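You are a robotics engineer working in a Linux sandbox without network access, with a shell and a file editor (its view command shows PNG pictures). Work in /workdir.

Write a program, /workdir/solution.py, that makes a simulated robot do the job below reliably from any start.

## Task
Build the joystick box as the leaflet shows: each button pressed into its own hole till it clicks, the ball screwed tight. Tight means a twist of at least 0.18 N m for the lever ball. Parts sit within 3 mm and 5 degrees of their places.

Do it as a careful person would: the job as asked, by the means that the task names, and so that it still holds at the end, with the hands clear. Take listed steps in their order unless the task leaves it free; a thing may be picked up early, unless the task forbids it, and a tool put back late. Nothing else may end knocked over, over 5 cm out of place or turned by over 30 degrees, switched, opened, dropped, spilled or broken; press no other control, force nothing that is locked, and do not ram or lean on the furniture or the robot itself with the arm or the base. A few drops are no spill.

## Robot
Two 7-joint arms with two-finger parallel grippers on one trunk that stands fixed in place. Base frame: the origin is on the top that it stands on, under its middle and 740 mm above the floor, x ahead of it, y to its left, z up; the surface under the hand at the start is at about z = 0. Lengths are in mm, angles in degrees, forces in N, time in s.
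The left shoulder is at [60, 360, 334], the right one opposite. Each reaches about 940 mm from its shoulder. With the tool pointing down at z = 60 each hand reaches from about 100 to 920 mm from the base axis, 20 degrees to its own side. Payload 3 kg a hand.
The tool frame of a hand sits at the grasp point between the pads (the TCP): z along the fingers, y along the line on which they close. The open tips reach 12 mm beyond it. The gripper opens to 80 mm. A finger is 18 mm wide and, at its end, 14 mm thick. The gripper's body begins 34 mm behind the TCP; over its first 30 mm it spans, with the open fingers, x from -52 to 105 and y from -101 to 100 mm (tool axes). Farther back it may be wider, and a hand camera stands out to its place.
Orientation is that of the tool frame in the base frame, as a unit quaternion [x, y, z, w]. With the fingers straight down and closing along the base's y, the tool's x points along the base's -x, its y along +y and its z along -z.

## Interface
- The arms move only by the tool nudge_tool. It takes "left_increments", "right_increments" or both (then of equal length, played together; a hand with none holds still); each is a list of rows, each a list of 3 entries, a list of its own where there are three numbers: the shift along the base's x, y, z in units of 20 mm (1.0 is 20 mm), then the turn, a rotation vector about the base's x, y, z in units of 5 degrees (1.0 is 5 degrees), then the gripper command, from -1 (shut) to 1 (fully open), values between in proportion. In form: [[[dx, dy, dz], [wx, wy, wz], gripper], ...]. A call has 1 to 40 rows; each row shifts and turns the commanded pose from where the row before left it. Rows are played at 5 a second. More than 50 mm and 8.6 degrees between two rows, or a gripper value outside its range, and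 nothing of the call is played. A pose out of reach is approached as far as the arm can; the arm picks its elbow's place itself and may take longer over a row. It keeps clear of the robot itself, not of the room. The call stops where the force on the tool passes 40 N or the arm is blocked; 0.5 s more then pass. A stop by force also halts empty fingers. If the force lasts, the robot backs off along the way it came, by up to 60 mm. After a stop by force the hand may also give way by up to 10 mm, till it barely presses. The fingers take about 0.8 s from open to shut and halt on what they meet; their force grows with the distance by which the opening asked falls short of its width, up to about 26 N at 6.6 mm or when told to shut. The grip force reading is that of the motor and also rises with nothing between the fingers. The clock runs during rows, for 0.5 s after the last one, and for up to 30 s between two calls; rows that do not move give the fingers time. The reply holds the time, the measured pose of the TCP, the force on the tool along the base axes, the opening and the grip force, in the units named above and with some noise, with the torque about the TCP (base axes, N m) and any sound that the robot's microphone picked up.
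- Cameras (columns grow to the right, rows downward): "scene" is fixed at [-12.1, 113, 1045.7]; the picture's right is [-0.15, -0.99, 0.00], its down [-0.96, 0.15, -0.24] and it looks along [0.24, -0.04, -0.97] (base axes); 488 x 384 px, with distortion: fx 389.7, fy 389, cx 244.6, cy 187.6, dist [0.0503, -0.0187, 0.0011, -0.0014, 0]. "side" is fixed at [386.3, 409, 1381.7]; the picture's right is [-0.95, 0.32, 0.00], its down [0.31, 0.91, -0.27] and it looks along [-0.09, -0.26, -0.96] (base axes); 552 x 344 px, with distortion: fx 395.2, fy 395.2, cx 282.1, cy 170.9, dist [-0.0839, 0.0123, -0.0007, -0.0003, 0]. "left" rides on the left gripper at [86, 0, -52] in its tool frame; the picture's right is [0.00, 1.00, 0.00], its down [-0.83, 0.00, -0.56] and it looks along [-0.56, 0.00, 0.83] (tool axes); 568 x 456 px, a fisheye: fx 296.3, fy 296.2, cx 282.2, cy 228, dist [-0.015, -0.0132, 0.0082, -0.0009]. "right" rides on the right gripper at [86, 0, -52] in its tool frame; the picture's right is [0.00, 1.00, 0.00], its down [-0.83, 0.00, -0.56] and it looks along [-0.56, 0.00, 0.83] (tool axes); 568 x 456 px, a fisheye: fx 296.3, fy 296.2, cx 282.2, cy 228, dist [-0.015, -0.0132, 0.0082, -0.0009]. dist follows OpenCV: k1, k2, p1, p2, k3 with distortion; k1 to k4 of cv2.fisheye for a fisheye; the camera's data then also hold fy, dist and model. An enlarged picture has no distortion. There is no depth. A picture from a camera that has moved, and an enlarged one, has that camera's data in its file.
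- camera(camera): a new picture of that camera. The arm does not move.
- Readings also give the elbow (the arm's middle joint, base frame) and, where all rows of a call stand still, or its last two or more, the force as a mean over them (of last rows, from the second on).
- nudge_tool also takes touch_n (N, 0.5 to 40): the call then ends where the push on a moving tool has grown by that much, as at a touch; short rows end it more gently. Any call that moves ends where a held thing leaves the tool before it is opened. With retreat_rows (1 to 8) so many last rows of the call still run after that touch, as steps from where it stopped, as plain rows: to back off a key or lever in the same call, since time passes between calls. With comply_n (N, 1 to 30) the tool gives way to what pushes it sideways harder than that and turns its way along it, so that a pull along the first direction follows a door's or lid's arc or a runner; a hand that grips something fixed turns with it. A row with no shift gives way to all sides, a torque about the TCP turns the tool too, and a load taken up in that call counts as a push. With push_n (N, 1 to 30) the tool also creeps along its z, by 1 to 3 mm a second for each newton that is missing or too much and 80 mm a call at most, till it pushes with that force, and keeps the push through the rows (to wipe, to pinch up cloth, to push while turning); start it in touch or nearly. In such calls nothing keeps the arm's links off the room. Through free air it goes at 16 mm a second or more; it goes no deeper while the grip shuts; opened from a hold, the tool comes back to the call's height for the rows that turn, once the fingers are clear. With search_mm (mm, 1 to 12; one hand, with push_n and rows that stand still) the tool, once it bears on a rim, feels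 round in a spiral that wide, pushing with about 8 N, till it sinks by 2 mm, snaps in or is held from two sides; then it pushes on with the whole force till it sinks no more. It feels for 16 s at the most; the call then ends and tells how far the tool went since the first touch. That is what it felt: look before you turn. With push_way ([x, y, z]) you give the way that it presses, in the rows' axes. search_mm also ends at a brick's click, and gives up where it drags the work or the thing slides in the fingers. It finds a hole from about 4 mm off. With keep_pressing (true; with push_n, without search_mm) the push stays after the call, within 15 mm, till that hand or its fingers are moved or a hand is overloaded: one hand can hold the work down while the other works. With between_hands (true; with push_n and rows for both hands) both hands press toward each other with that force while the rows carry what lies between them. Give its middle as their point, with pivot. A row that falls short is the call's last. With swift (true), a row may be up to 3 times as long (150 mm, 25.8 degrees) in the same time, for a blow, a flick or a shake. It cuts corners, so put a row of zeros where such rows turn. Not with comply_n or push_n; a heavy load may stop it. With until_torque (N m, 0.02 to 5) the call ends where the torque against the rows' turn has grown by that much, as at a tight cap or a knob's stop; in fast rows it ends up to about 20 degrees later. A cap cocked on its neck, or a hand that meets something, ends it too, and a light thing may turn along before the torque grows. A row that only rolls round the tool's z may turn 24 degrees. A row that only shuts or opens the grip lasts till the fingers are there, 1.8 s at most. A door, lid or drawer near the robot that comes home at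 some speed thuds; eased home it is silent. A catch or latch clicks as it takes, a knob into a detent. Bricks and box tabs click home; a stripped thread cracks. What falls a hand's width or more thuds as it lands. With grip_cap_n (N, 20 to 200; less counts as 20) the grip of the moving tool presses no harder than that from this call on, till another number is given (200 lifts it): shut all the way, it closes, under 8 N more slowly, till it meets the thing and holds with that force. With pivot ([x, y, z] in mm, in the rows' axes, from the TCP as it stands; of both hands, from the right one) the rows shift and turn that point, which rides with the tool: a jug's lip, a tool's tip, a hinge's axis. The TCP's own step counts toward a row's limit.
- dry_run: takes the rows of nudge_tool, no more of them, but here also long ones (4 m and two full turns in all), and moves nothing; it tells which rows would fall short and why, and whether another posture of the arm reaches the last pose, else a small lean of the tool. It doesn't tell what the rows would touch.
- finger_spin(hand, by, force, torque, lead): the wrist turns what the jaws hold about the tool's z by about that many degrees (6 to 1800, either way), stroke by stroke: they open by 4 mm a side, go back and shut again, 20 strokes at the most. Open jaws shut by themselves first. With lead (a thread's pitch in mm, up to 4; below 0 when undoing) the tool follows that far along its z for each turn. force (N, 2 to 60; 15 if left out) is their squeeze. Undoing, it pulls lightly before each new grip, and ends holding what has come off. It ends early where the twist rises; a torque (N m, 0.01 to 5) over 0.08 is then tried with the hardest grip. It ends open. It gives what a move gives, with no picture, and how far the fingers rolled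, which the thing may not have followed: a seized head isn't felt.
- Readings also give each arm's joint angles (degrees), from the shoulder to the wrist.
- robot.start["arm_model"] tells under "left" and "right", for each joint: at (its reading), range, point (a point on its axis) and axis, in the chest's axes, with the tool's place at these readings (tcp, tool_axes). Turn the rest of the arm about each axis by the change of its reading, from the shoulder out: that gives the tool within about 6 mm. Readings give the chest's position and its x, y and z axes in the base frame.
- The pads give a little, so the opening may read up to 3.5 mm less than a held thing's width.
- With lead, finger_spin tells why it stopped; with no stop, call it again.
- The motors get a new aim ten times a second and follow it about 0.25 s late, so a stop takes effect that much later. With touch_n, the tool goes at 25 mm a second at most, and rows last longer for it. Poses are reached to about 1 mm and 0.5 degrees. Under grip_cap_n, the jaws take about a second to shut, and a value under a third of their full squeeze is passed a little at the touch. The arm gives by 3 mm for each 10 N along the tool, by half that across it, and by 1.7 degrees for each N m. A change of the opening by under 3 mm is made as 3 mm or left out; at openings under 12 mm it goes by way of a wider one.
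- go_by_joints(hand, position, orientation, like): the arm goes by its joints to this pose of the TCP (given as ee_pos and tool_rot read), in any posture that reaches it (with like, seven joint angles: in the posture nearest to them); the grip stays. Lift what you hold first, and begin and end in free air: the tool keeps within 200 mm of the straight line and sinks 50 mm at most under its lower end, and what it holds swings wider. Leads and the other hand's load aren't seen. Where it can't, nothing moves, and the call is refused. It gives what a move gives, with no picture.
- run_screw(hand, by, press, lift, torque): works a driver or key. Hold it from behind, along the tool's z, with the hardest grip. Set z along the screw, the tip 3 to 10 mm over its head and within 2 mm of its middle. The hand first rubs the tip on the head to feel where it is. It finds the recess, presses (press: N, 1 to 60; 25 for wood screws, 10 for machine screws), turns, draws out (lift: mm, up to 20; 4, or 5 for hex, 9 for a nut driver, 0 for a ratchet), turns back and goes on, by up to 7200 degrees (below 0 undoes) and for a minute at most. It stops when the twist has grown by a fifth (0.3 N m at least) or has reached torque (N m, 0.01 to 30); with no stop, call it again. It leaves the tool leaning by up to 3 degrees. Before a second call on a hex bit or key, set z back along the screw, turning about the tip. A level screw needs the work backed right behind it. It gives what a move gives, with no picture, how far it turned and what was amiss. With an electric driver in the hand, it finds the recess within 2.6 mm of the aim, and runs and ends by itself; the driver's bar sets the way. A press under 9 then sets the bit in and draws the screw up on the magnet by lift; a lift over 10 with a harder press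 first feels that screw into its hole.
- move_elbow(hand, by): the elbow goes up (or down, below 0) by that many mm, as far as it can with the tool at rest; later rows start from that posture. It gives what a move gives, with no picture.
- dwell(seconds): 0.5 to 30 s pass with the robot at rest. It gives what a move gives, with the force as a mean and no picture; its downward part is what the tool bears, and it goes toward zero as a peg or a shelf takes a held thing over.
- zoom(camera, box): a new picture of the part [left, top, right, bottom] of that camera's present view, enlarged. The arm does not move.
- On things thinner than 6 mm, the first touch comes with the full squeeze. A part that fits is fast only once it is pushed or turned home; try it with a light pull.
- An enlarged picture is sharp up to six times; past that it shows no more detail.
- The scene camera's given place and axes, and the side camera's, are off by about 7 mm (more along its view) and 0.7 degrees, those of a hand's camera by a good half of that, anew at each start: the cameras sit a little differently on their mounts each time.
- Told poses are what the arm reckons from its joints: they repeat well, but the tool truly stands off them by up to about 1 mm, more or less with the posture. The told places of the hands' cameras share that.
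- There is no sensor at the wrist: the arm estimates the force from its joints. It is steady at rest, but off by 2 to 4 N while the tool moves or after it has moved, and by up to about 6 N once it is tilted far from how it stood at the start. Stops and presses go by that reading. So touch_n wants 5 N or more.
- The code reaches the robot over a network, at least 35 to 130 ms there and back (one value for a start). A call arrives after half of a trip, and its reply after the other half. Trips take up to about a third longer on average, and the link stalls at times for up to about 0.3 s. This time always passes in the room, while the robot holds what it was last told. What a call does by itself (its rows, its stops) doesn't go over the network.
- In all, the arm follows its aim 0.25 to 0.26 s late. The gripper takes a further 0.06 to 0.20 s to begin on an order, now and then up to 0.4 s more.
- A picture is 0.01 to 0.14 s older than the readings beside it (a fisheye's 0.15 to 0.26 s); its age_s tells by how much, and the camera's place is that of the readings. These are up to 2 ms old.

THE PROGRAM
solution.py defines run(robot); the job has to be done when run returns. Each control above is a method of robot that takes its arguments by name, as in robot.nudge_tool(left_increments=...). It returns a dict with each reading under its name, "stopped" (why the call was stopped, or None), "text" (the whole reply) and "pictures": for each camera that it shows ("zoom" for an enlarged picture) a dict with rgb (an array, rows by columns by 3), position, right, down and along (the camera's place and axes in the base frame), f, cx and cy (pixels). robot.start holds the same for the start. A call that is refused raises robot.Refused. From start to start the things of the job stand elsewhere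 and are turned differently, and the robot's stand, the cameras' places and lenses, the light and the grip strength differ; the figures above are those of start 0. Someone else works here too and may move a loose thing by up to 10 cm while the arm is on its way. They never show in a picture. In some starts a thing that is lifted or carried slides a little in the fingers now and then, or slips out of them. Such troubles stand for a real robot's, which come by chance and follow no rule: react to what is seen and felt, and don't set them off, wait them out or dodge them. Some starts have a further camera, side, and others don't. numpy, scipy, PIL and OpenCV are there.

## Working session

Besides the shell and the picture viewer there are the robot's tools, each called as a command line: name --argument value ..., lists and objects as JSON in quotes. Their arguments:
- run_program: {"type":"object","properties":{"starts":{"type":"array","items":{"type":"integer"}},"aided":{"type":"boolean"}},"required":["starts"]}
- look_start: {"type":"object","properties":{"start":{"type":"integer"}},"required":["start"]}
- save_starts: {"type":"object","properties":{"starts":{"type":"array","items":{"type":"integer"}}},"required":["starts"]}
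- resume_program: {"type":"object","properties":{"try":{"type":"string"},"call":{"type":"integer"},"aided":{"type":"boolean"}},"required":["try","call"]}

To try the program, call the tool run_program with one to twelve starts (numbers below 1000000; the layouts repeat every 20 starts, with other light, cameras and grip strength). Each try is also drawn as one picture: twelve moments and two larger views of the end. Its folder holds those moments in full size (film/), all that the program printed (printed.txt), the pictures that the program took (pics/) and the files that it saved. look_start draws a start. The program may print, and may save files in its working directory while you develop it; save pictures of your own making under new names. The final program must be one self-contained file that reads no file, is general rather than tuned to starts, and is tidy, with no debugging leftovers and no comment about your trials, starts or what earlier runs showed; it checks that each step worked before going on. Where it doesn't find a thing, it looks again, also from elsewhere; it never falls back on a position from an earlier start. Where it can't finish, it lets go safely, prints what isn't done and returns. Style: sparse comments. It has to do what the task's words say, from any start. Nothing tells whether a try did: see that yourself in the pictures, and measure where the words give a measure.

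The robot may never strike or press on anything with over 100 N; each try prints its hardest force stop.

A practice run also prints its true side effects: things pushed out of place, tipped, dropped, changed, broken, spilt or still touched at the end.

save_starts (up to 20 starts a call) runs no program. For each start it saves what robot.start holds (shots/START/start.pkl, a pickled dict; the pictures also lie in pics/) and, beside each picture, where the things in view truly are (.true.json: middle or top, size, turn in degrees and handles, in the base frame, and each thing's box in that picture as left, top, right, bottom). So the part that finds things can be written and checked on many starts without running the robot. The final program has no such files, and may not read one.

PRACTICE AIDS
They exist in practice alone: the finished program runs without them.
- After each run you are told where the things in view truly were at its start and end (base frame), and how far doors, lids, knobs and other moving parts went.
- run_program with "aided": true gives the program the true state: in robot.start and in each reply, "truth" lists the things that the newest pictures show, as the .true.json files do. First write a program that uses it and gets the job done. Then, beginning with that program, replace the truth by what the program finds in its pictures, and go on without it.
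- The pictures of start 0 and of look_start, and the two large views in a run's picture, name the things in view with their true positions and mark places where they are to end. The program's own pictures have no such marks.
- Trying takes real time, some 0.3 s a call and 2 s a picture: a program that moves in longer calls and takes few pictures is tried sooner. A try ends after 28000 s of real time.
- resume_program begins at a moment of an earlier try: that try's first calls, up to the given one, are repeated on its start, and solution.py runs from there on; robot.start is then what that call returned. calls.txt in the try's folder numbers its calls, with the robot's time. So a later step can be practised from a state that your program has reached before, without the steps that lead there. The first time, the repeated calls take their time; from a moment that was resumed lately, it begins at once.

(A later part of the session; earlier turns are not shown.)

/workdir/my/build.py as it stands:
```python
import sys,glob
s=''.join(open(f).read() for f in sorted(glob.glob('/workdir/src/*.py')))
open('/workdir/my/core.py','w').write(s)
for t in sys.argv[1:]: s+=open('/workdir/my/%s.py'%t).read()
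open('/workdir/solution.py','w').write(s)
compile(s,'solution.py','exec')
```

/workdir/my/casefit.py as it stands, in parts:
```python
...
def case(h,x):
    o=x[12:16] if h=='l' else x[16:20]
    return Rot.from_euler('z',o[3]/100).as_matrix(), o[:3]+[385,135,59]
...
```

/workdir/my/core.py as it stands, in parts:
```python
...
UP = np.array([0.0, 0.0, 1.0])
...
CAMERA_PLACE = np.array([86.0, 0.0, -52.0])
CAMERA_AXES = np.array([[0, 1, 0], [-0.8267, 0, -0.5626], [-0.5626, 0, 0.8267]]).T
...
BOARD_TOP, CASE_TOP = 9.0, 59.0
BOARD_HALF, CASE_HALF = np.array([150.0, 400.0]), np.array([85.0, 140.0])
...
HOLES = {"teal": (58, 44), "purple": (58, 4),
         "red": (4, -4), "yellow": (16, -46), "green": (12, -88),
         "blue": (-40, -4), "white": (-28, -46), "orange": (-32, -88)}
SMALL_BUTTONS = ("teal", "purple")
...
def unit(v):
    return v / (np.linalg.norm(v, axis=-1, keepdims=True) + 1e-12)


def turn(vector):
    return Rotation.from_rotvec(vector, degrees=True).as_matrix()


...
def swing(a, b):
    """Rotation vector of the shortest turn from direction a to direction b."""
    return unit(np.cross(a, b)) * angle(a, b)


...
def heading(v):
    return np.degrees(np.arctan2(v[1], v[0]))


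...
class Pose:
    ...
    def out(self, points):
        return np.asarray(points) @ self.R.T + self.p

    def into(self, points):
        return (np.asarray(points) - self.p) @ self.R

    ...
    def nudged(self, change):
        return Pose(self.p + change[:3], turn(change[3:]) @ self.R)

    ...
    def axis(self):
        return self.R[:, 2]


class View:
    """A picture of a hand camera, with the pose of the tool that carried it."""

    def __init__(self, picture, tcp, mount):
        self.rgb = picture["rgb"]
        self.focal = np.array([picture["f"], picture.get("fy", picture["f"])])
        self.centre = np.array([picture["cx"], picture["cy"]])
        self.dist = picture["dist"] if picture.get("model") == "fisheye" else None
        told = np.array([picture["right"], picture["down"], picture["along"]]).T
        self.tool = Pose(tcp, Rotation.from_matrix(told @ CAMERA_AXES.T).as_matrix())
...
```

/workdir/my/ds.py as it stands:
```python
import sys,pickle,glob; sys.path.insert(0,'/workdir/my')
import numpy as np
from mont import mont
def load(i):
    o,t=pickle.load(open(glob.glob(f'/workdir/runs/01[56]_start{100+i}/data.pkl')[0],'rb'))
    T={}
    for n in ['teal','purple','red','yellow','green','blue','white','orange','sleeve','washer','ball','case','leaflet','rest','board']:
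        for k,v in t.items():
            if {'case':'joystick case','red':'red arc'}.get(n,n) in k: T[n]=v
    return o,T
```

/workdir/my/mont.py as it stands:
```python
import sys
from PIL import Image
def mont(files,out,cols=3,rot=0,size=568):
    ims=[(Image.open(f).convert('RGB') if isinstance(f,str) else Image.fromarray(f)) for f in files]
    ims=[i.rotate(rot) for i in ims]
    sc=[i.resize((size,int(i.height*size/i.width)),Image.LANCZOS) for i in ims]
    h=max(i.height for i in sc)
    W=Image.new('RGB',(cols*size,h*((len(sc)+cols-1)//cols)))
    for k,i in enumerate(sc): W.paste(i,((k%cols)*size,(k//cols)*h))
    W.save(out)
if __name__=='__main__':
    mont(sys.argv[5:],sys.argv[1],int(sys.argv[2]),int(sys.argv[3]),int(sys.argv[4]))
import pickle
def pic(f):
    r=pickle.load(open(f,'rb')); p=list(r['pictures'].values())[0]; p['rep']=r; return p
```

View /workdir/my/m1.png

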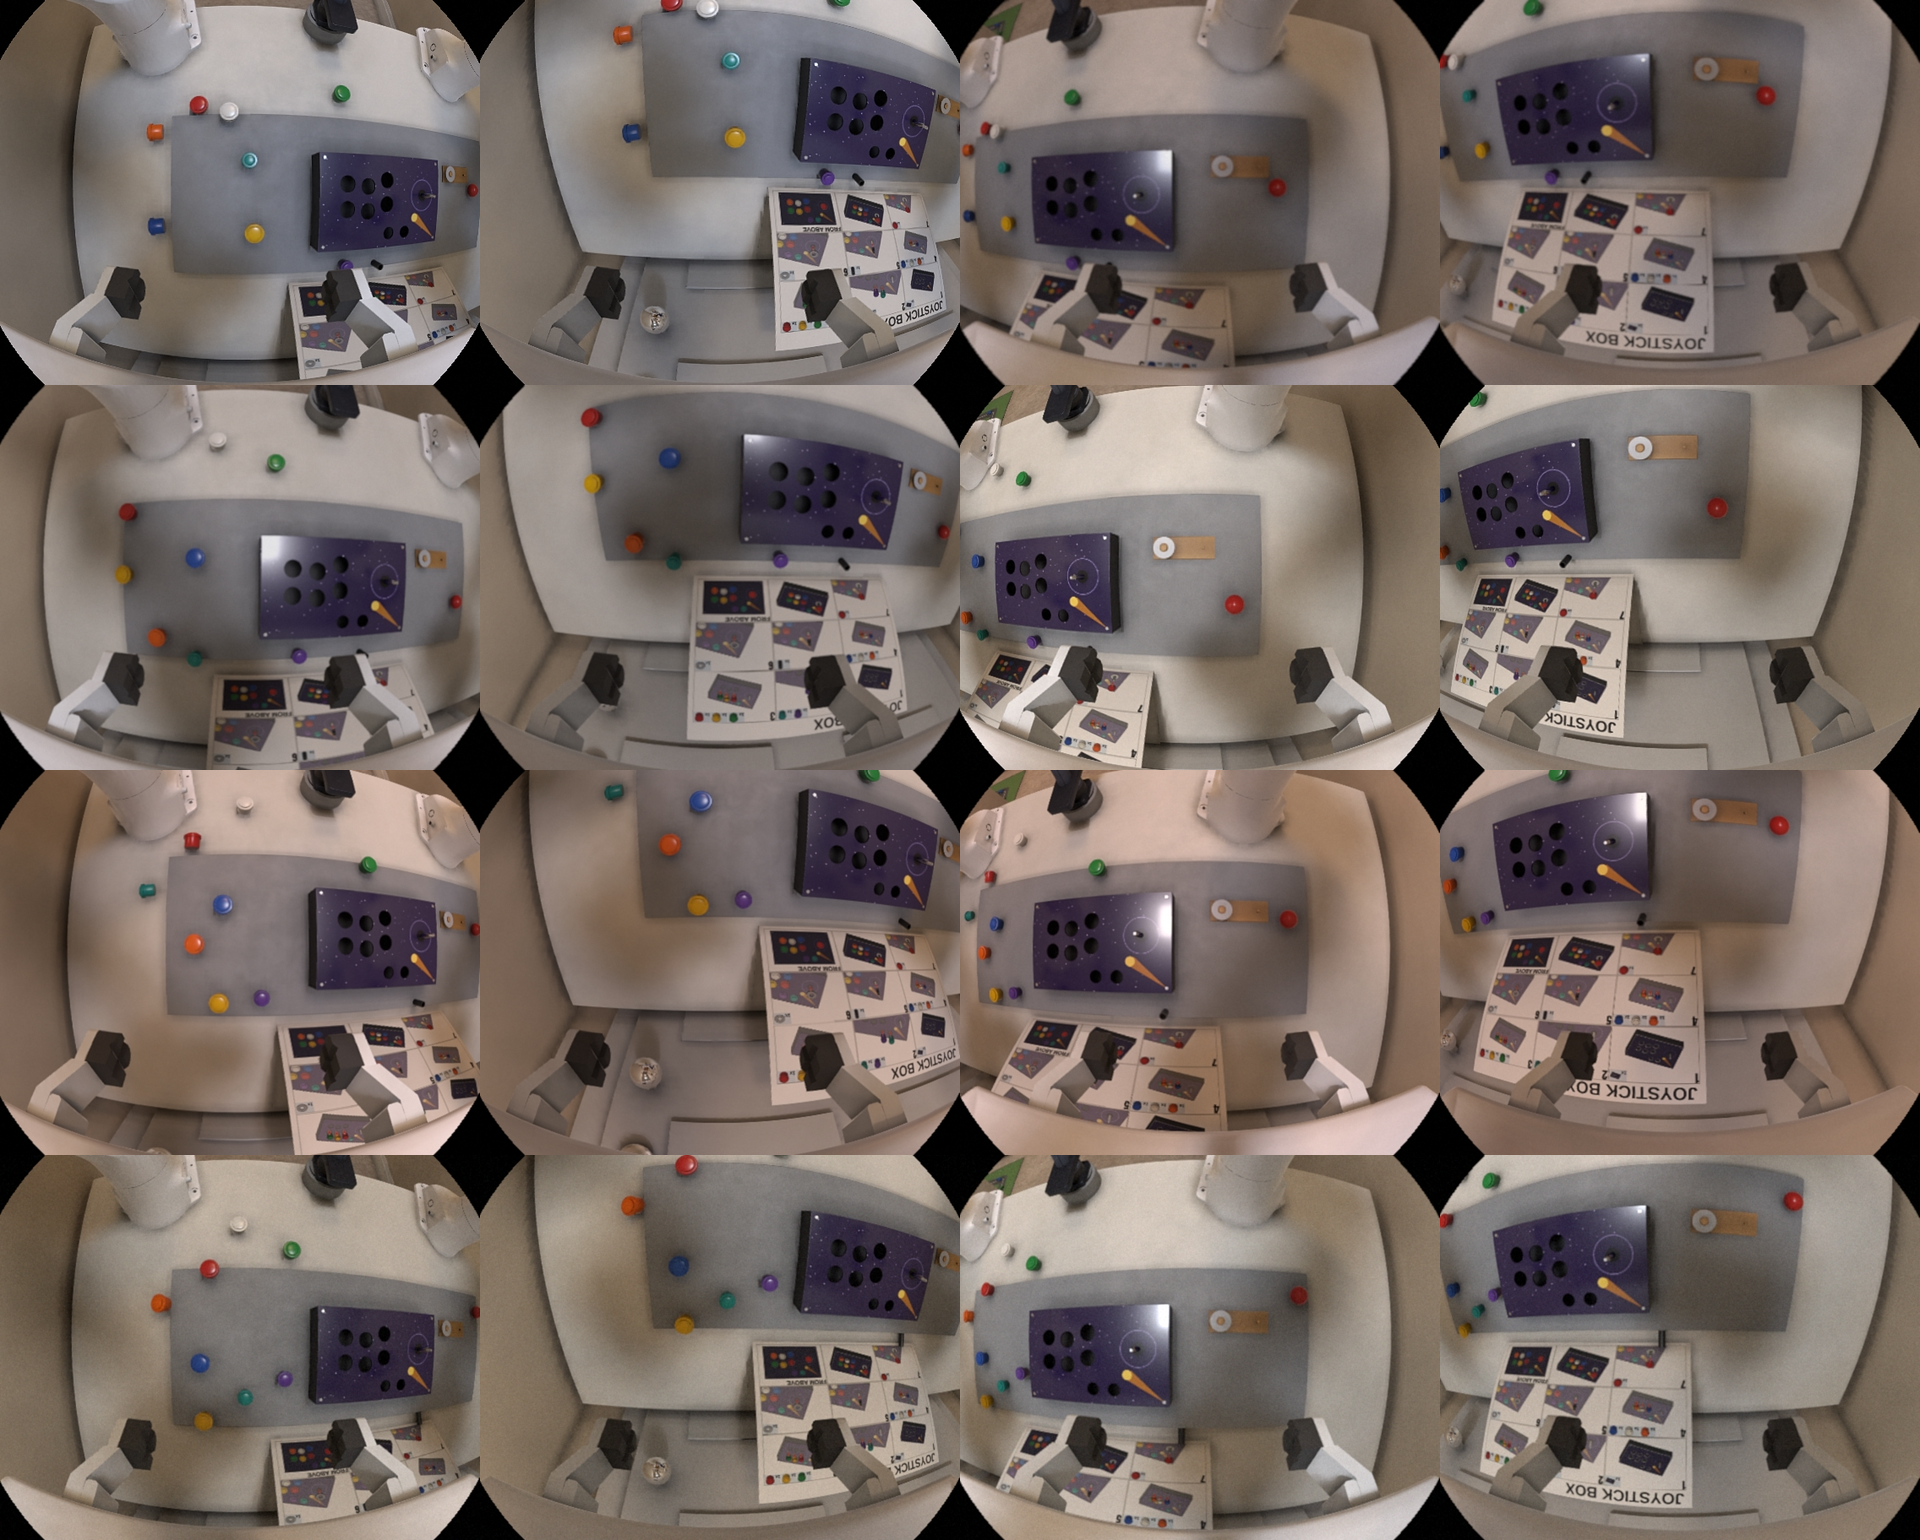

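View /workdir/my/m2.png

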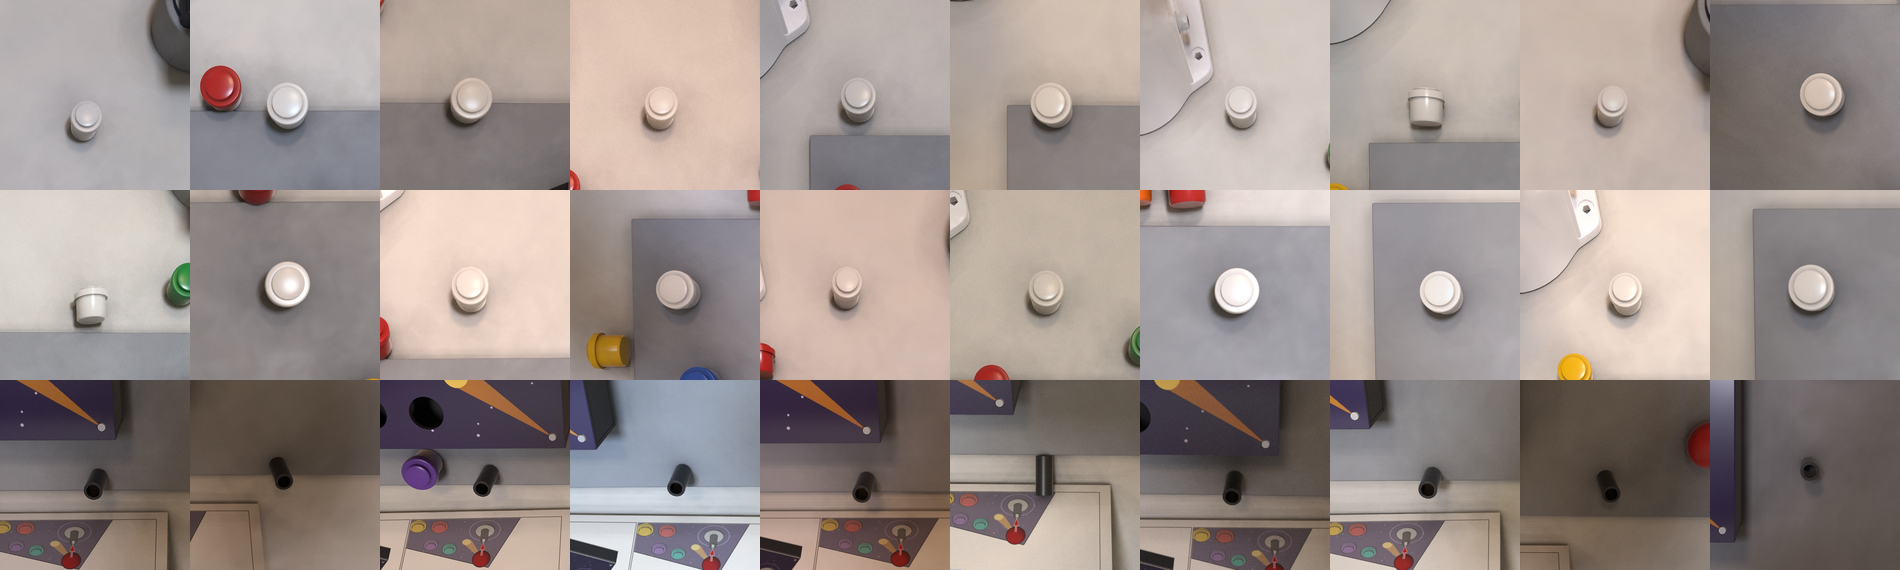

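```bash
cd /workdir; cat > src/b_shapes.py <<'E'


def circle(centre, radius, count):
    """Points and tangents of a circle about the z axis."""
    a = np.linspace(0, 2 * np.pi, count, endpoint=False)
    radial = np.c_[np.cos(a), np.sin(a), 0 * a]
    return np.hstack([centre + radius * radial, np.cross(UP, radial)])


def segment(start, end, spacing):
    start, end = np.asarray(start, float), np.asarray(end, float)
    count = max(1, round(np.linalg.norm(end - start) / spacing))
    points = start + (np.arange(count)[:, None] + 0.5) / count * (end - start)
    return np.hstack([points, np.tile(unit(end - start), (count, 1))])


def rectangle(half, spacing):
    corners = np.array([[1, 1, 0], [-1, 1, 0], [-1, -1, 0], [1, -1, 0]]) * [*half, 0]
    return np.vstack([segment(corners[i - 1], corners[i], spacing) for i in range(4)])


def box_gap(points, low, high):
    beyond = np.maximum(np.subtract(low, points), points - high)
    return np.linalg.norm(np.maximum(beyond, 0), axis=-1) + np.minimum(beyond.max(-1), 0)


def cylinder_gap(points, radius, low, high):
    flat = np.stack([np.hypot(points[..., 0], points[..., 1]), points[..., 2]], -1)
    return box_gap(flat, [-radius, low], [radius, high])


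def box_hides(frame, low, high, eye, points):
    eye = frame.into(eye)
    ray = frame.into(points) - eye + 1e-9
    a, b = (low - eye) / ray, (high - eye) / ray
    enter, leave = np.minimum(a, b).max(-1), np.maximum(a, b).min(-1)
    return (enter < leave) & (enter < 1) & (leave > 0)


class Turned:
    """A part that is round about its z axis, given as (height, radius) corners from foot to top."""

    def __init__(self, corners, bore=0.0):
        self.corners = np.array(corners, float)
        self.half_height = self.corners[-1, 0] / 2
        self.corners[:, 0] -= self.half_height
        self.radius, self.bore = self.corners[:, 1].max(), bore
        rims = [*self.corners, *((z, bore) for z in self.corners[[0, -1], 0] if bore)]
        self.rims = np.vstack([circle(UP * z, r, max(24, round(2.5 * r))) for z, r in rims])
        levels = np.linspace(-self.half_height, self.half_height, 9)
        sides = [circle(UP * z, self.radius_at(z), 24) for z in levels]
        self.skin = np.vstack([self.rims, *sides])[:, :3]

    def radius_at(self, z):
        return np.interp(z, *self.corners.T, left=0, right=0)

    def flanks(self, eye):
        lines = []
        for (z0, r0), (z1, r1) in zip(self.corners, self.corners[1:]):
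            if r0 == r1 < np.hypot(*eye[:2]):
                aside = np.degrees(np.arccos(r0 / np.hypot(*eye[:2])))
                for bearing in heading(eye) + np.array([aside, -aside]):
                    point = turn(UP * bearing)[:, 0] * r0
                    lines.append(segment(point + UP * z0, point + UP * z1, 1.5))
        return lines

    def outline(self, eye):
        """The edges seen from eye, as points and tangents."""
        edges = np.vstack([self.rims, *self.flanks(eye)])
        points = edges[:, None, :3]
        probes = points + unit(eye - points) * np.geomspace(0.5, 45, 22)[:, None]
        r, z = np.hypot(probes[..., 0], probes[..., 1]), probes[..., 2]
        solid = (r < self.radius_at(z) - 0.12) & (r > self.bore + 0.12)
        return edges[~solid.any(1)]


class Ball(Turned):
    """A sphere with a flat foot and a threaded hole in it."""

    def __init__(self, radius, foot):
        z = np.linspace(-foot, radius, 34)
        super().__init__(np.c_[z + foot, np.sqrt(radius ** 2 - z ** 2)])
        self.middle = UP * (foot - self.half_height)
        self.rims = np.vstack([circle(-UP * self.half_height, r, 16) for r in (self.corners[0, 1], 3)])

    def flanks(self, eye):
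        sight = eye - self.middle
        back = self.radius ** 2 / np.linalg.norm(sight)
        ring = circle(UP * back, np.sqrt(self.radius ** 2 - back ** 2), 90)
        facing = turn(swing(UP, sight))
        ring = np.hstack([ring[:, :3] @ facing.T + self.middle, ring[:, 3:] @ facing.T])
        return [ring[ring[:, 2] > -self.half_height]]


def button(hole):
    body, flange, cap = hole - 0.3, hole + 2, hole - 2.5
    return Turned([(0, body - 1), (2, body), (20, body), (20.01, flange), (26, flange),
                   (26.01, cap), (30, cap)])


def hole_radius(name):
    return 12.0 if name in SMALL_BUTTONS else 15.0


SHAPES = {name: button(hole_radius(name)) for name in HOLES}
SHAPES["sleeve"] = Turned([(0, 7), (32, 7)], bore=5)
SHAPES["washer"] = Turned([(0, 19), (2, 19)], bore=7.65)
SHAPES["ball"] = Ball(17.5, 15.5)

BADGE, BADGE_RADIUS = np.array([31.5, 68.6, 0.0]), 8.7


def case_edges(filled=()):
    holes = [circle(np.r_[place, 0], hole_radius(name), 32) for name, place in HOLES.items()
             if name not in filled]
    return np.vstack([rectangle(CASE_HALF, 5), circle(BADGE, BADGE_RADIUS, 32), *holes])


def hand_boxes(opening):
    """The hand in the tool frame: two pads, their stems, the body and the camera."""
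    half = opening / 2
    finger = [((-9, half, -9), (9, half + 14, 12)), ((-10, half + 6, -20), (10, half + 28, -6)),
              ((-10, half + 18, -34), (10, half + 42, -16))]
    boxes = [(np.minimum(np.multiply(a, m), np.multiply(b, m)), np.maximum(np.multiply(a, m), np.multiply(b, m)))
             for a, b in finger for m in ((1, 1, 1), (1, -1, 1))]
    body = [((-24, -102, -110), (24, 102, -34)), ((-32, -60, -105), (32, 60, -50)),
            ((-52, -20, -86), (-24, 20, -43))]
    return boxes + [tuple(np.array(box, float)) for box in body]


CAMERA_BOXES = [((68, -16, -72), (105, 16, -34)), ((24, -12, -90), (80, 12, -60))]
E
cat > src/c_view.py <<'E'


class View:
    """A picture of a hand camera, with the pose of the tool that carried it."""

    def __init__(self, picture, tcp, mount, opening):
        self.rgb = picture["rgb"]
        self.smooth = cv2.GaussianBlur(self.rgb.astype(np.float32), (0, 0), 0.9)
        self.focal = np.array([picture["f"], picture.get("fy", picture["f"])])
        self.centre = np.array([picture["cx"], picture["cy"]])
        self.dist = picture["dist"] if picture.get("model") == "fisheye" else None
        told = np.array([picture["right"], picture["down"], picture["along"]]).T
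        self.tool = Pose(tcp, Rotation.from_matrix(told @ CAMERA_AXES.T).as_matrix())
        self.screens = [(self.tool, low - 0.7, high + 0.7) for low, high in hand_boxes(opening)]
        self.set_mount(mount)

    def set_mount(self, mount):
        self.eye = self.tool @ Pose(CAMERA_PLACE, CAMERA_AXES).nudged(mount)

    def project(self, points):
        q = self.eye.into(points)
        if self.dist is None:
            flat = q[..., :2] / np.maximum(q[..., 2:], 1e-3)
        else:
            r = np.linalg.norm(q[..., :2], axis=-1, keepdims=True) + 1e-9
            theta = np.minimum(np.arctan2(r, q[..., 2:]), 1.4)
            bend = 1 + sum(k * theta ** (2 * i + 2) for i, k in enumerate(self.dist))
            flat = q[..., :2] / r * theta * bend
        return flat * self.focal + self.centre

    def scale(self, point):
        """Pixels to the millimetre at a point."""
        depth = self.eye.into(point)
        return self.focal[0] / max(depth[2] if self.dist is None else np.linalg.norm(depth), 1)

    def sees(self, points, screens=()):
        pixels, size = self.project(points), np.array(self.rgb.shape[1::-1])
        seen = np.all((pixels >= 3) & (pixels <= size - 4), axis=-1)
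        if self.dist is not None:
            seen &= np.linalg.norm(pixels - self.centre, axis=-1) < 0.51 * size[0]
        for screen in (*self.screens, *screens):
            seen &= ~box_hides(*screen, self.eye.p, points)
        return seen

    def sample(self, pixels):
        pixels = pixels.astype(np.float32)
        return cv2.remap(self.smooth, pixels[..., 0], pixels[..., 1], cv2.INTER_LINEAR,
                         borderMode=cv2.BORDER_REPLICATE)

    def colours(self, points):
        return self.sample(self.project(points))

    def edges_near(self, points, tangents, reach):
        """The strongest edge within reach mm across each point: pixel, normal and a weight from 0 to 1."""
        pixels = self.project(points)
        along = unit(self.project(points + 0.05 * tangents) - pixels)
        normal = np.c_[along[:, 1], -along[:, 0]]
        span = max(1.5, reach * self.scale(points.mean(0)))
        steps = np.arange(-np.ceil(span) - 3, np.ceil(span) + 3.1, 0.5)
        line = pixels[:, None] + normal[:, None] * steps[:, None]
        profile = sum(self.sample(line + along[:, None] * side) for side in (-1.5, 0, 1.5)) / 3
        slope = np.linalg.norm(gaussian_filter1d(profile, 1.5, axis=1, order=1), axis=-1)
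        slope /= np.sqrt(profile.mean((1, 2)) + 8)[:, None]
        inner = slope[:, 1:-1]
        peaks = (inner >= slope[:, :-2]) & (inner >= slope[:, 2:]) & (np.abs(steps[1:-1]) <= span)
        strength = peaks * inner ** 2 / (inner ** 2 + 0.2 ** 2)
        best = (strength * inner ** 0.3 * np.exp(-(steps[1:-1] / span) ** 2)).argmax(1)
        rows = np.arange(len(best))
        before, at, after = (slope[rows, best + i] for i in range(3))
        fine = np.clip((after - before) / (2 * (2 * at - before - after) + 1e-9), -1, 1)
        return pixels + normal * (steps[best + 1] + fine / 2)[:, None], normal, strength[rows, best]


class Match:
    """Edges of a model, paired with those found in a view."""

    def __init__(self, view, pose, edges, reach, screens=()):
        seen = view.sees(pose.out(edges[:, :3]), screens)
        self.view, self.points, self.share = view, edges[seen, :3], seen.mean()
        self.found, self.normal, self.weight = np.zeros((0, 2)), np.zeros((0, 2)), np.zeros(0)
        self.scale = view.scale(pose.p)
        if seen.any():
            self.found, self.normal, self.weight = view.edges_near(
                pose.out(self.points), edges[seen, 3:] @ pose.R.T, reach)

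    def misses(self, pose):
        """How far each edge lies off, in mm."""
        return ((self.view.project(pose.out(self.points)) - self.found) * self.normal).sum(1) / self.scale

    def support(self, pose, within):
        return (self.weight * np.exp(-(self.misses(pose) / within) ** 2)).sum() / (len(self.weight) + 8)


def robust_step(misses, weight, doubts, x, reach):
    """Moves x so that the misses shrink, outliers aside, and the doubts (in sigmas) stay small."""
    def both(x):
        return np.concatenate([misses(x), doubts(x)])

    value = both(x)
    slopes = np.array([both(x + 0.02 * e) - value for e in np.eye(len(x))]).T / 0.02
    step, count = np.zeros(len(x)), len(weight)
    for _ in range(6):
        left = (value + slopes @ step)[:count]
        trust = weight / (1 + (3 * left / reach) ** 2) ** 2 / (0.3 + reach / 2) ** 2
        weighted = slopes.T * np.r_[trust, np.ones(len(value) - count)]
        step = np.linalg.solve(weighted @ slopes + 1e-4 * np.eye(len(x)), -weighted @ value)
    return x + step


def level_pose(x):
    return Pose(np.array(x[:3], float), turn(UP * x[3]))


def fit_level(views, edges, pose, reaches, height, screens=()):
    """Fits a flat model that lies level, about at this height. Gives its pose and the support for it."""
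    x = np.r_[pose.p, heading(pose.R[:, 0])]
    for reach in reaches:
        matches = [Match(view, level_pose(x), edges, reach, screens) for view in views]
        x = robust_step(lambda x: np.concatenate([m.misses(level_pose(x)) for m in matches]),
                        np.concatenate([m.weight for m in matches]),
                        lambda x: [(x[2] - height) / 0.3], x, reach)
    return level_pose(x), max(m.support(level_pose(x), reaches[-1]) for m in matches)


def fit_mount(views, case):
    """Finds how a camera sits on its hand, from views of the case from several sides."""
    x, edges = np.r_[case.p, heading(case.R[:, 0]), np.zeros(6)], case_edges()

    def mounted(x):
        for view in views:
            view.set_mount(x[4:])
        return level_pose(x)

    def misses(x):
        pose = mounted(x)
        return np.concatenate([m.misses(pose) for m in matches])

    for reach in (12, 12, 8, 5, 3, 2, 1.2, 1.0):
        matches = [Match(view, mounted(x), edges, reach) for view in views]
        x = robust_step(misses, np.concatenate([m.weight for m in matches]),
                        lambda x: np.r_[(x[2] - CASE_TOP) / 0.3, x[4:7] / 5, x[7:]], x, reach)
    return x[4:], mounted(x), min(m.support(level_pose(x), 1.0) for m in matches)


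def ground_grid(height, step):
    x, y = np.meshgrid(np.arange(0, 700, step), np.arange(-700, 800, step), indexing="ij")
    return np.stack([x, y, np.full(x.shape, height)], -1).astype(float)


def spot_case(view):
    """The case's rough pose, by matching a sketch of its top at every heading."""
    step = 4
    grid = ground_grid(CASE_TOP, step)
    seen = view.sees(grid)
    image = np.sqrt(view.colours(grid))
    image[~seen] = np.median(image[seen], axis=0)
    image -= cv2.blur(image, (61, 61))
    span = np.arange(-44, 45) * step
    flat = np.stack([*np.meshgrid(span, span, indexing="ij"), np.zeros((89, 89))], -1)
    image = cv2.copyMakeBorder(image, 44, 44, 44, 44, cv2.BORDER_CONSTANT)
    best = (-np.inf, None)
    for yaw in range(-180, 180, 4):
        local = flat @ turn(UP * yaw)
        outside = box_gap(local[..., :2], -CASE_HALF, CASE_HALF)
        sketch = np.where((outside < 0)[..., None], np.float32([-1, -1.4, 0]), np.float32([2, 2, 2]))
        for name, place in HOLES.items():
            sketch[np.linalg.norm(local[..., :2] - place, axis=-1) < hole_radius(name)] = -4
        sketch[np.linalg.norm(local - BADGE, axis=-1) < BADGE_RADIUS] = (12, 9, 0)
        sketch -= sketch[outside < 24].mean(0)
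        sketch[outside >= 24] = 0
        score = cv2.matchTemplate(image, sketch, cv2.TM_CCORR)
        if score.max() > best[0]:
            best = (score.max(), Pose(grid[np.unravel_index(score.argmax(), score.shape)], turn(UP * yaw)))
    return best[1]
E
python3 my/build.py; cat > my/o1.py <<'E'
from ds import *; from core import *; import time
res={}
for i in range(20):
    o,T=load(i); t0=time.time()
    V=lambda k:View(*o[k],np.zeros(6),80)
    c=np.array(T['case']['centre'][:2]+[59]); s=f'L{i} '
    for h in('left','right'):
        v=V('near'+h); p=spot_case(v); q,sup=fit_level([v],case_edges(),p,(12,8,5,3,2),CASE_TOP)
        s+=f"| {np.round(p.p-c)[:2]} {heading(p.R[:,0]):.0f} {sup:.2f} "
        for z in('','z'):
            m,cs,sup=fit_mount([V(f'c{h}{k}{z}') for k in range(3)],q)
            if z: s+=f"m{np.round(m,1)} d{np.abs(m-m0)[:3].max():.2f} c{np.round(cs.p-c,1)} {sup:.2f}"
            m0=m
        res[i,h]=(m,cs)
    print(s,f'{time.time()-t0:.1f}s')
pickle.dump(res,open('/workdir/my/cal.pkl','wb'))
E
cd my; python3 o1.py
```

```text
L0 | [ 3. -7.] 0 0.71 m[-1.8  3.   4.4 -0.2 -0.  -0.1] d0.26 c[0.2 0.5 0.2] 0.83| [ 7. -7.] 0 0.76 m[ 6.1 -0.2  0.3 -0.4  0.4  0.1] d0.27 c[ 0.3  0.3 -0. ] 0.85 2.3s
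L1 | [3. 7.] 0 0.56 m[ 5.7 -3.3 -2.7 -0.2 -0.2  0.6] d1.00 c[ 0.3  0.2 -0.3] 0.75| [3. 3.] 0 0.81 m[1.3 3.5 1.6 0.3 0.1 0.5] d0.07 c[ 0.1 -0.3  0.3] 0.85 2.4s
L2 | [ 3. -5.] 0 0.68 m[ 5.2  5.2 -4.7  0.2  0.2 -0.7] d0.24 c[-0.6  0.3 -0.1] 0.85| [-1.  3.] 0 0.75 m[-2.7  0.1  5.6  0.  -0.2 -0.2] d0.27 c[-0.6 -0.1 -0.1] 0.82 2.3s
L3 | [-5.  3.] 0 0.71 m[-1.4  2.6 -4.8  0.2  0.   0.3] d0.20 c[-0.3  0.3  0.1] 0.89| [ 3. -1.] 0 0.78 m[-0.8  2.4  3.8 -0.3  0.1  0.4] d0.18 c[-0.   0.4 -0.3] 0.79 2.3s
L4 | [-27. -47.] 84 0.22 m[-0.7 -1.4 -1.7  0.8  0.6  0.3] d1.72 c[-29.  -52.6  -0. ] 0.16| [-3.  5.] 0 0.64 m[-2.9  2.8  3.4  0.2 -0.4  0.3] d0.21 c[ 0.1 -0.7 -0.2] 0.83 2.3s
L5 | [  3. -17.] 0 0.51 m[-1.1  1.8  8.6 -0.7 -0.2  0.1] d0.21 c[ 0.7 -0.8 -0.1] 0.82| [3. 3.] 0 0.78 m[-1.3 -0.5  3.8  0.   0.1  0.1] d0.16 c[ 0.  -0.1  0.3] 0.84 2.3s
L6 | [-5. -5.] 0 0.74 m[-5.5  1.5  5.1  0.  -0.2  0.3] d0.25 c[ 0.1  0.1 -0.3] 0.87| [3. 3.] 0 0.77 m[ 0.2  2.   4.2  0.3 -0.2 -0. ] d0.37 c[-0.1  0.3 -0.4] 0.80 2.3s
L7 | [ 3. -1.] 0 0.76 m[-1.5 -2.3  4.3 -0.  -0.1  0.1] d0.20 c[0.3 0.2 0.1] 0.87| [-1. -9.] 0 0.81 m[ 3.9  2.9  1.2 -0.2 -0.5  0. ] d0.25 c[ 0.5 -0.2 -0.1] 0.87 2.3s
L8 | [-5.  3.] 0 0.64 m[ 4.2 -1.  -5.1  0.1 -0.3 -0.4] d0.28 c[-0.4  0.3 -0.2] 0.88| [-5. -1.] 0 0.65 m[ 0.2 -1.8 -4.2 -0.3 -0.3  0.4] d0.25 c[-0.6  0.2 -0.1] 0.75 2.4s
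L9 | [ 3. -5.] 0 0.85 m[ 0.8 -0.5  2.1 -0.   0.1 -0.4] d0.31 c[ 0.2  0.7 -0.2] 0.89| [-5.  7.] 0 0.69 m[ 0.9 -5.2 -6.5 -0.2 -0.4  0.9] d0.27 c[ 0.   0.2 -0.3] 0.83 2.4s
L10 | [ 1. -5.] 0 0.76 m[ 1.9  2.9 -3.6 -0.3  0.1  0. ] d0.21 c[-0.2 -0.3 -0.4] 0.86| [ 5. -5.] 0 0.62 m[ 2.9 -3.2 -5.6  0.   0.3 -0.2] d0.16 c[ 0.1 -0.2 -0.1] 0.86 2.4s
L11 | [-37. -59.] 88 0.18 m[ 1.7 -0.3  0.3  0.  -0.6  0. ] d1.27 c[-33.9 -55.4  -0. ] 0.10| [-5.  1.] 0 0.83 m[ 0.5 -1.7 -0.6 -0.1 -0.6  0.5] d0.28 c[ 0.   0.3 -0.2] 0.84 2.4s
L12 | [-1. -1.] 0 0.84 m[ 0.5  0.1  6.1  0.3 -0.3  0.1] d0.22 c[-0.2  1.3 -0.4] 0.86| [-5. -1.] 0 0.70 m[-4.2  3.5  5.8 -0.6 -0.2  0.5] d0.23 c[ 0.2  0.6 -0. ] 0.80 2.4s
L13 | [-1.  7.] 0 0.85 m[-0.4 -4.   1.2  0.2 -0.   0.4] d0.41 c[-0.2 -0.  -0.2] 0.86| [-1.  7.] 0 0.76 m[-1.9 -0.4  3.1  0.4 -0.2  0.1] d0.18 c[-0.2 -0.1  0.1] 0.86 2.5s
L14 | [5. 7.] 0 0.54 m[ 7.  -0.1 -5.9 -0.1 -0.1  0.1] d0.31 c[-0.2  0.4 -0.2] 0.86| [-7. -1.] 0 0.63 m[-6.1  6.3  6.5 -0.  -0.4 -0.3] d0.30 c[0.1 0.2 0. ] 0.83 2.5s
L15 | [-1. -5.] 0 0.81 m[ 0.1  2.4  0.2  0.1 -0.1  0.1] d0.25 c[-0.1 -0.2 -0.2] 0.83| [-1. -5.] 0 0.62 m[ 3.9 -2.4 -1.  -0.2 -0.6 -0.5] d0.13 c[ 0.   0.2 -0.1] 0.82 2.4s
L16 | [ 7. -7.] 0 0.74 m[-0.4  4.3  5.1  0.2  0.6  0.3] d0.36 c[ 0.8 -0.1 -0.2] 0.81| [3. 1.] 0 0.82 m[ 1.1  1.2 -0.   0.2 -0.1  0.2] d0.17 c[ 0.2 -0.1 -0.2] 0.84 2.4s
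L17 | [ 1. -3.] 0 0.83 m[-0.2 -0.2 -2.  -0.2  0.2  0.2] d0.77 c[-0.7 -0.1 -0.4] 0.85| [-3.  5.] 0 0.86 m[ 1.1 -4.7 -2.  -0.1 -0.2  0.5] d0.05 c[ 0.1 -0.   0.1] 0.85 2.5s
L18 | [ 3. -3.] 0 0.83 m[2.7 3.5 2.2 0.1 0.  0.1] d0.03 c[ 0.1 -0.1  0.1] 0.88| [-5.  1.] 0 0.80 m[-0.7 -3.3 -4.   0.2 -0.2 -0.2] d0.29 c[-0.1  0.4 -0.3] 0.84 2.4s
L19 | [-5. 11.] 0 0.48 m[  3.9  -1.2 -10.1   0.3   0.   -0.3] d0.52 c[-0.8  0.7 -0.2] 0.86| [-1. 15.] 0 0.53 m[-5.4 -4.1 12.  -0.3 -0.2  0.5] d0.30 c[-0.2 -0.3 -0.4] 0.58 2.3s
```

```bash
cd /workdir; python3 - <<'E'
s=open('src/c_view.py').read()
a=s.index("def fit_level"); 
s=s[:a]+'''def fit_level(views, edges, pose, reaches, screens=(), leeway=0.3):
    """Fits a flat model that lies level, about at the given height. Gives its pose and the support for it."""
    x = np.r_[pose.p, heading(pose.R[:, 0])]
    for reach in reaches:
        matches = [Match(view, level_pose(x), edges, reach, screens) for view in views]
        x = robust_step(lambda x: np.concatenate([m.misses(level_pose(x)) for m in matches]),
                        np.concatenate([m.weight for m in matches]),
                        lambda x: [(x[2] - pose.p[2]) / leeway], x, reach)
    return level_pose(x), max(m.support(level_pose(x), reaches[-1]) for m in matches)


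def ground_grid(height, step):
    x, y = np.meshgrid(np.arange(0, 700, step), np.arange(-700, 800, step), indexing="ij")
    return np.stack([x, y, np.full(x.shape, height)], -1).astype(float)


def find_case(view, filled=(), leeway=0.3):
    """Matches a sketch of the case's top at every heading and fits the best guesses."""
    step, half = 4, 44
    grid = ground_grid(CASE_TOP, step)
    seen = view.sees(grid)
    colour = view.colours(grid)
    colour /= np.median(colour[seen], axis=0)
    darkness = 1 - np.minimum(colour.mean(-1), 1)
    violet = np.clip((colour[..., 2] - colour[..., 1]) / (colour.mean(-1) + 0.1), -0.5, 0.3)
    image = np.dstack([darkness, 2 * violet]) * seen[..., None]
    image = cv2.copyMakeBorder(image.astype(np.float32), *[half] * 4, cv2.BORDER_CONSTANT)
    span = np.arange(-half, half + 1) * step
    flat = np.dstack(np.meshgrid(span, span, indexing="ij"))
    guesses = []
    for yaw in range(-90, 90, 4):
        outside = box_gap(flat @ turn(UP * yaw)[:2, :2], -CASE_HALF, CASE_HALF)
        sketch = 1.0 * ((outside > -40) & (outside < 0)) - 1.3 * ((outside >= 0) & (outside < 22))
        score = cv2.matchTemplate(image, np.dstack([sketch] * 2).astype(np.float32), cv2.TM_CCORR)
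        guesses.append((score.max(), yaw, grid[np.unravel_index(score.argmax(), score.shape)]))
    guesses.sort(key=lambda guess: -guess[0])
    fits = [fit_level([view], case_edges(filled), Pose(place, turn(UP * (yaw + flip))),
                      (14, 10, 6, 4, 2.5, 2), leeway=leeway)
            for _, yaw, place in guesses[:3] for flip in (0, 180)]
    return max(fits, key=lambda fit: fit[1])


def fit_mount(views):
    """Finds how a camera sits on its hand, from views of the case from several sides."""
    for view in views:
        view.set_mount(np.zeros(6))
    seen = [find_case(view, leeway=10)[0] for view in views]
    system = np.vstack([*(np.hstack([np.eye(3), -view.tool.R]) for view in views), np.eye(6)[2]])
    start = np.linalg.lstsq(system, np.r_[np.concatenate([case.p for case in seen]), CASE_TOP])[0]
    x = np.r_[start[:3], heading(seen[0].R[:, 0]), start[3:], np.zeros(3)]

    def mounted(x):
        for view in views:
            view.set_mount(x[4:])
        return level_pose(x)

    def misses(x):
        pose = mounted(x)
        return np.concatenate([m.misses(pose) for m in matches])

    for reach in (8, 5, 3, 2, 1.2, 1.0):
        matches = [Match(view, mounted(x), case_edges(), reach) for view in views]
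        x = robust_step(misses, np.concatenate([m.weight for m in matches]),
                        lambda x: np.r_[(x[2] - CASE_TOP) / 0.3, x[4:7] / 10, x[7:]], x, reach)
    return x[4:], mounted(x), min(m.support(level_pose(x), 1.0) for m in matches)
'''
open('src/c_view.py','w').write(s)
E
python3 my/build.py; cat > my/o1.py <<'E'
from ds import *; from core import *; import time
res={}; E=case_edges(); acc={}
for i in range(20):
    o,T=load(i); t0=time.time()
    V=lambda k:View(*o[k],np.zeros(6),80)
    c=np.array(T['case']['centre'][:2]+[59]); s=f'L{i} '
    for h in('left','right'):
        for k in('near','far'):
            p,sup=find_case(V(k+h),leeway=10); s+=f"({np.linalg.norm((p.p-c)[:2]):.0f} {heading(p.R[:,0]):.0f} {sup:.2f})"
        vs=[V(f'c{h}{k}z') for k in range(3)]
        m,cs,sup=fit_mount(vs)
        s+=f" m{np.round(m[:3],1)} c{np.abs(cs.p-c).max():.1f} {sup:.2f}|"
        res[i,h]=(m,cs)
        for v in vs:
            for n,(pl,r) in {**{n:(np.r_[p,0],hole_radius(n)) for n,p in HOLES.items()},'badge':(BADGE,BADGE_RADIUS)}.items():
                e=circle(pl,r,32); M=Match(v,cs,e,1.2)
                if M.share<1: continue
                def f(x): 
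                    P=M.points+[x[0],x[1],0]+unit(M.points-pl)*x[2]
                    return ((v.project(cs.out(P))-M.found)*M.normal).sum(1)/M.scale
                acc.setdefault(n,[]).append(robust_step(f,M.weight,lambda x:[],np.zeros(3),1))
    print(s,f'{time.time()-t0:.1f}s')
for n in acc: print(n,np.round(np.median(acc[n],0),2),np.round(np.std(acc[n],0),2))
pickle.dump(res,open('/workdir/my/cal.pkl','wb'))
E
cd my; python3 o1.py
```

```text
L0 (5 0 0.79)(6 0 0.81) m[-1.8  3.   4.4] c0.5 0.83|(7 0 0.83)(9 0 0.85) m[ 6.1 -0.2  0.4] c0.3 0.85| 4.5s
L1 (3 -0 0.77)(5 -0 0.79) m[ 5.8 -3.3 -2.7] c0.3 0.75|(3 -0 0.88)(1 -0 0.87) m[1.4 3.5 1.6] c0.3 0.85| 4.7s
L2 (8 -0 0.87)(9 -0 0.88) m[ 5.2  5.2 -4.7] c0.6 0.85|(2 -0 0.83)(4 0 0.84) m[-2.7  0.1  5.6] c0.6 0.82| 4.5s
L3 (3 0 0.88)(2 0 0.90) m[-1.4  2.6 -4.8] c0.3 0.89|(3 0 0.81)(2 -0 0.83) m[-0.7  2.4  3.8] c0.4 0.79| 4.5s
L4 (7 0 0.86)(7 0 0.87) m[ 2.3 -5.7  2.7] c0.7 0.88|(4 0 0.83)(24 0 0.34) m[-2.9  2.8  3.4] c0.7 0.83| 4.6s
L5 (8 0 0.75)(7 -0 0.77) m[-1.1  1.8  8.7] c0.8 0.82|(3 -0 0.83)(2 -0 0.84) m[-1.3 -0.5  3.8] c0.3 0.84| 4.8s
L6 (5 -0 0.89)(8 -0 0.87) m[-5.5  1.5  5.1] c0.3 0.87|(2 -0 0.82)(0 -0 0.81) m[0.2 2.  4.2] c0.4 0.80| 4.8s
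L7 (2 0 0.86)(1 0 0.88) m[-1.5 -2.4  4.3] c0.3 0.87|(4 0 0.88)(4 0 0.88) m[3.9 2.9 1.2] c0.5 0.86| 4.8s
L8 (3 -0 0.88)(1 -0 0.88) m[ 4.2 -1.  -5.1] c0.4 0.88|(5 -0 0.76)(5 -0 0.76) m[ 0.2 -1.8 -4.2] c0.5 0.75| 4.7s
L9 (2 -0 0.89)(1 -0 0.89) m[ 0.8 -0.5  2.1] c0.7 0.89|(10 0 0.87)(8 0 0.87) m[ 0.9 -5.2 -6.6] c0.3 0.83| 4.7s
L10 (6 0 0.86)(7 0 0.87) m[ 1.9  2.9 -3.6] c0.4 0.86|(4 -0 0.87)(7 -0 0.87) m[ 2.9 -3.2 -5.7] c0.2 0.86| 4.6s
L11 (4 0 0.85)(5 0 0.85) m[-4.6  0.7 -1. ] c0.2 0.87|(7 0 0.83)(7 0 0.84) m[ 0.5 -1.7 -0.6] c0.3 0.84| 4.6s
L12 (2 -0 0.85)(2 0 0.87) m[0.6 0.1 6.1] c1.3 0.86|(6 0 0.81)(8 0 0.81) m[-4.2  3.6  5.8] c0.6 0.80| 4.7s
L13 (4 -0 0.86)(5 0 0.86) m[-0.4 -4.   1.2] c0.2 0.86|(3 -0 0.88)(5 0 0.87) m[-2.  -0.4  3.1] c0.2 0.86| 4.7s
L14 (2 0 0.85)(6 0 0.86) m[ 7.1 -0.1 -5.9] c0.4 0.86|(9 0 0.85)(10 -0 0.87) m[-6.1  6.3  6.6] c0.2 0.83| 4.5s
L15 (4 -0 0.81)(4 -0 0.84) m[0.1 2.4 0.2] c0.2 0.83|(1 -0 0.84)(3 -0 0.86) m[ 3.9 -2.4 -1. ] c0.2 0.82| 4.5s
L16 (7 -1 0.78)(4 -0 0.77) m[-0.4  4.4  5.1] c0.8 0.81|(3 -0 0.82)(2 -0 0.82) m[1.1 1.2 0. ] c0.2 0.84| 4.5s
L17 (2 0 0.83)(2 0 0.85) m[-0.2 -0.2 -2. ] c0.7 0.85|(7 0 0.87)(6 0 0.88) m[ 1.1 -4.8 -2. ] c0.1 0.85| 4.5s
L18 (5 -0 0.85)(3 -0 0.86) m[2.7 3.6 2.3] c0.1 0.88|(6 -0 0.86)(6 -0 0.85) m[-0.7 -3.3 -4. ] c0.4 0.84| 4.6s
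L19 (4 -0 0.86)(3 -0 0.87) m[  3.9  -1.2 -10.1] c0.8 0.86|(5 0 0.82)(9 0 0.82) m[-5.4 -4.1 12.1] c0.5 0.62| 4.8s
teal [ 0.2   0.12 -0.24] [0.15 0.15 0.08]
purple [ 0.19 -0.02 -0.27] [0.17 0.15 0.07]
red [ 0.03 -0.05 -0.19] [0.14 0.15 0.06]
yellow [-0.   -0.17 -0.2 ] [0.14 0.19 0.08]
green [-0.   -0.28 -0.24] [0.15 0.13 0.09]
blue [-0.12 -0.06 -0.25] [0.13 0.19 0.09]
white [-0.06 -0.22 -0.21] [0.15 0.18 0.09]
orange [-0.1  -0.3  -0.22] [0.14 0.15 0.09]
badge [ 0.15  0.28 -0.11] [0.15 0.12 0.05]
```

```bash
cd /workdir; python3 - <<'E'
s=open('src/c_view.py').read()
s=s.replace("self.smooth = cv2.GaussianBlur(self.rgb.astype(np.float32), (0, 0), 0.9)","self.light = cv2.GaussianBlur((self.rgb / np.float32(255)) ** 2.2, (0, 0), 0.9)")
s=s.replace("cv2.remap(self.smooth","cv2.remap(self.light")
s=s.replace("        return self.sample(self.project(points))","        return self.sample(self.project(points)) ** (1 / 2.2)")
s=s.replace("slope /= np.sqrt(profile.mean((1, 2)) + 8)[:, None]","slope /= (profile.mean((1, 2))[:, None] + 0.003) ** 0.77")
s=s.replace("(inner ** 2 + 0.2 ** 2)","(inner ** 2 + 0.025 ** 2)")
open('src/c_view.py','w').write(s)
E
python3 my/build.py; cd my; cat >> ds.py <<'E'
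import cv2
def draw(v,items,S=1,gain=1.3):
    im=cv2.resize(v.rgb,None,fx=S,fy=S,interpolation=cv2.INTER_CUBIC); im=np.clip(im*gain,0,255).astype(np.uint8)
    for P,col in items:
        for q in v.project(P):
            x,y=int(round((q[0]+.5)*S-.5)),int(round((q[1]+.5)*S-.5))
            if abs(x)<9999 and abs(y)<9999: cv2.rectangle(im,(x,y),(x+1,y+1),col,-1)
    return im
E
python3 o1.py | cut -c1-150 | tail -14; python3 - <<'E'
from ds import *; from core import *
cal=pickle.load(open('cal.pkl','rb')); ims=[]
o,T=load(19)
for k in ['cright0z','cright1z','cright2z','farright','nearright','farleft']:
    h='right' if 'right' in k else 'left'
    m,cs=cal[19,h]; v=View(*o[k],m,80); M=Match(v,cs,case_edges(),1)
    it=[(cs.out(M.points),(255,255,0))]
    for lo,hi in hand_boxes(80):
        c=np.array([[x,y,z] for x in(lo[0],hi[0]) for y in(lo[1],hi[1]) for z in(lo[2],hi[2])])
        it+=[(v.tool.out(segment(a,b,1.5)[:,:3]),(0,255,0)) for a in c for b in c if (a!=b).sum()==1]
    ims.append(draw(v,it))
mont(ims,'m1.png',3,0,568)
E
```

```text
L15 (4 -0 0.90)(4 -0 0.91) m[-0.2  2.   0.5] c0.2 0.88|(1 -0 0.90)(2 -1 0.90) m[ 3.6 -2.4 -1.1] c0.1 0.86| 4.7s
L16 (7 -1 0.85)(4 -1 0.86) m[-0.6  4.6  5.5] c0.8 0.84|(2 -0 0.90)(1 -0 0.89) m[0.9 1.5 0.1] c0.2 0.89| 4.7s
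L17 (2 0 0.92)(2 0 0.92) m[-0.6 -0.1 -2. ] c0.7 0.90|(6 0 0.93)(6 0 0.93) m[ 0.9 -4.6 -2. ] c0.1 0.88| 4.7s
L18 (5 -0 0.88)(4 -0 0.89) m[2.6 3.6 2.3] c0.1 0.90|(5 -0 0.91)(5 -0 0.90) m[-0.8 -3.1 -3.9] c0.4 0.88| 5.1s
L19 (3 -0 0.91)(3 -0 0.92) m[  3.5  -1.  -10.2] c0.8 0.87|(4 0 0.92)(9 0 0.90) m[-5.8 -3.7 11.8] c0.4 0.44| 4.9s
teal [ 0.17  0.15 -0.09] [0.15 0.12 0.04]
purple [ 0.13  0.05 -0.11] [0.14 0.13 0.03]
red [ 0.01  0.03 -0.07] [0.13 0.11 0.02]
yellow [ 0.02 -0.11 -0.07] [0.14 0.12 0.04]
green [ 0.02 -0.19 -0.08] [0.14 0.11 0.04]
blue [-0.09  0.01 -0.1 ] [0.13 0.11 0.02]
white [-0.07 -0.16 -0.09] [0.14 0.13 0.06]
orange [-0.1  -0.19 -0.08] [0.13 0.11 0.04]
badge [ 0.15  0.29 -0.19] [0.15 0.11 0.02]
```

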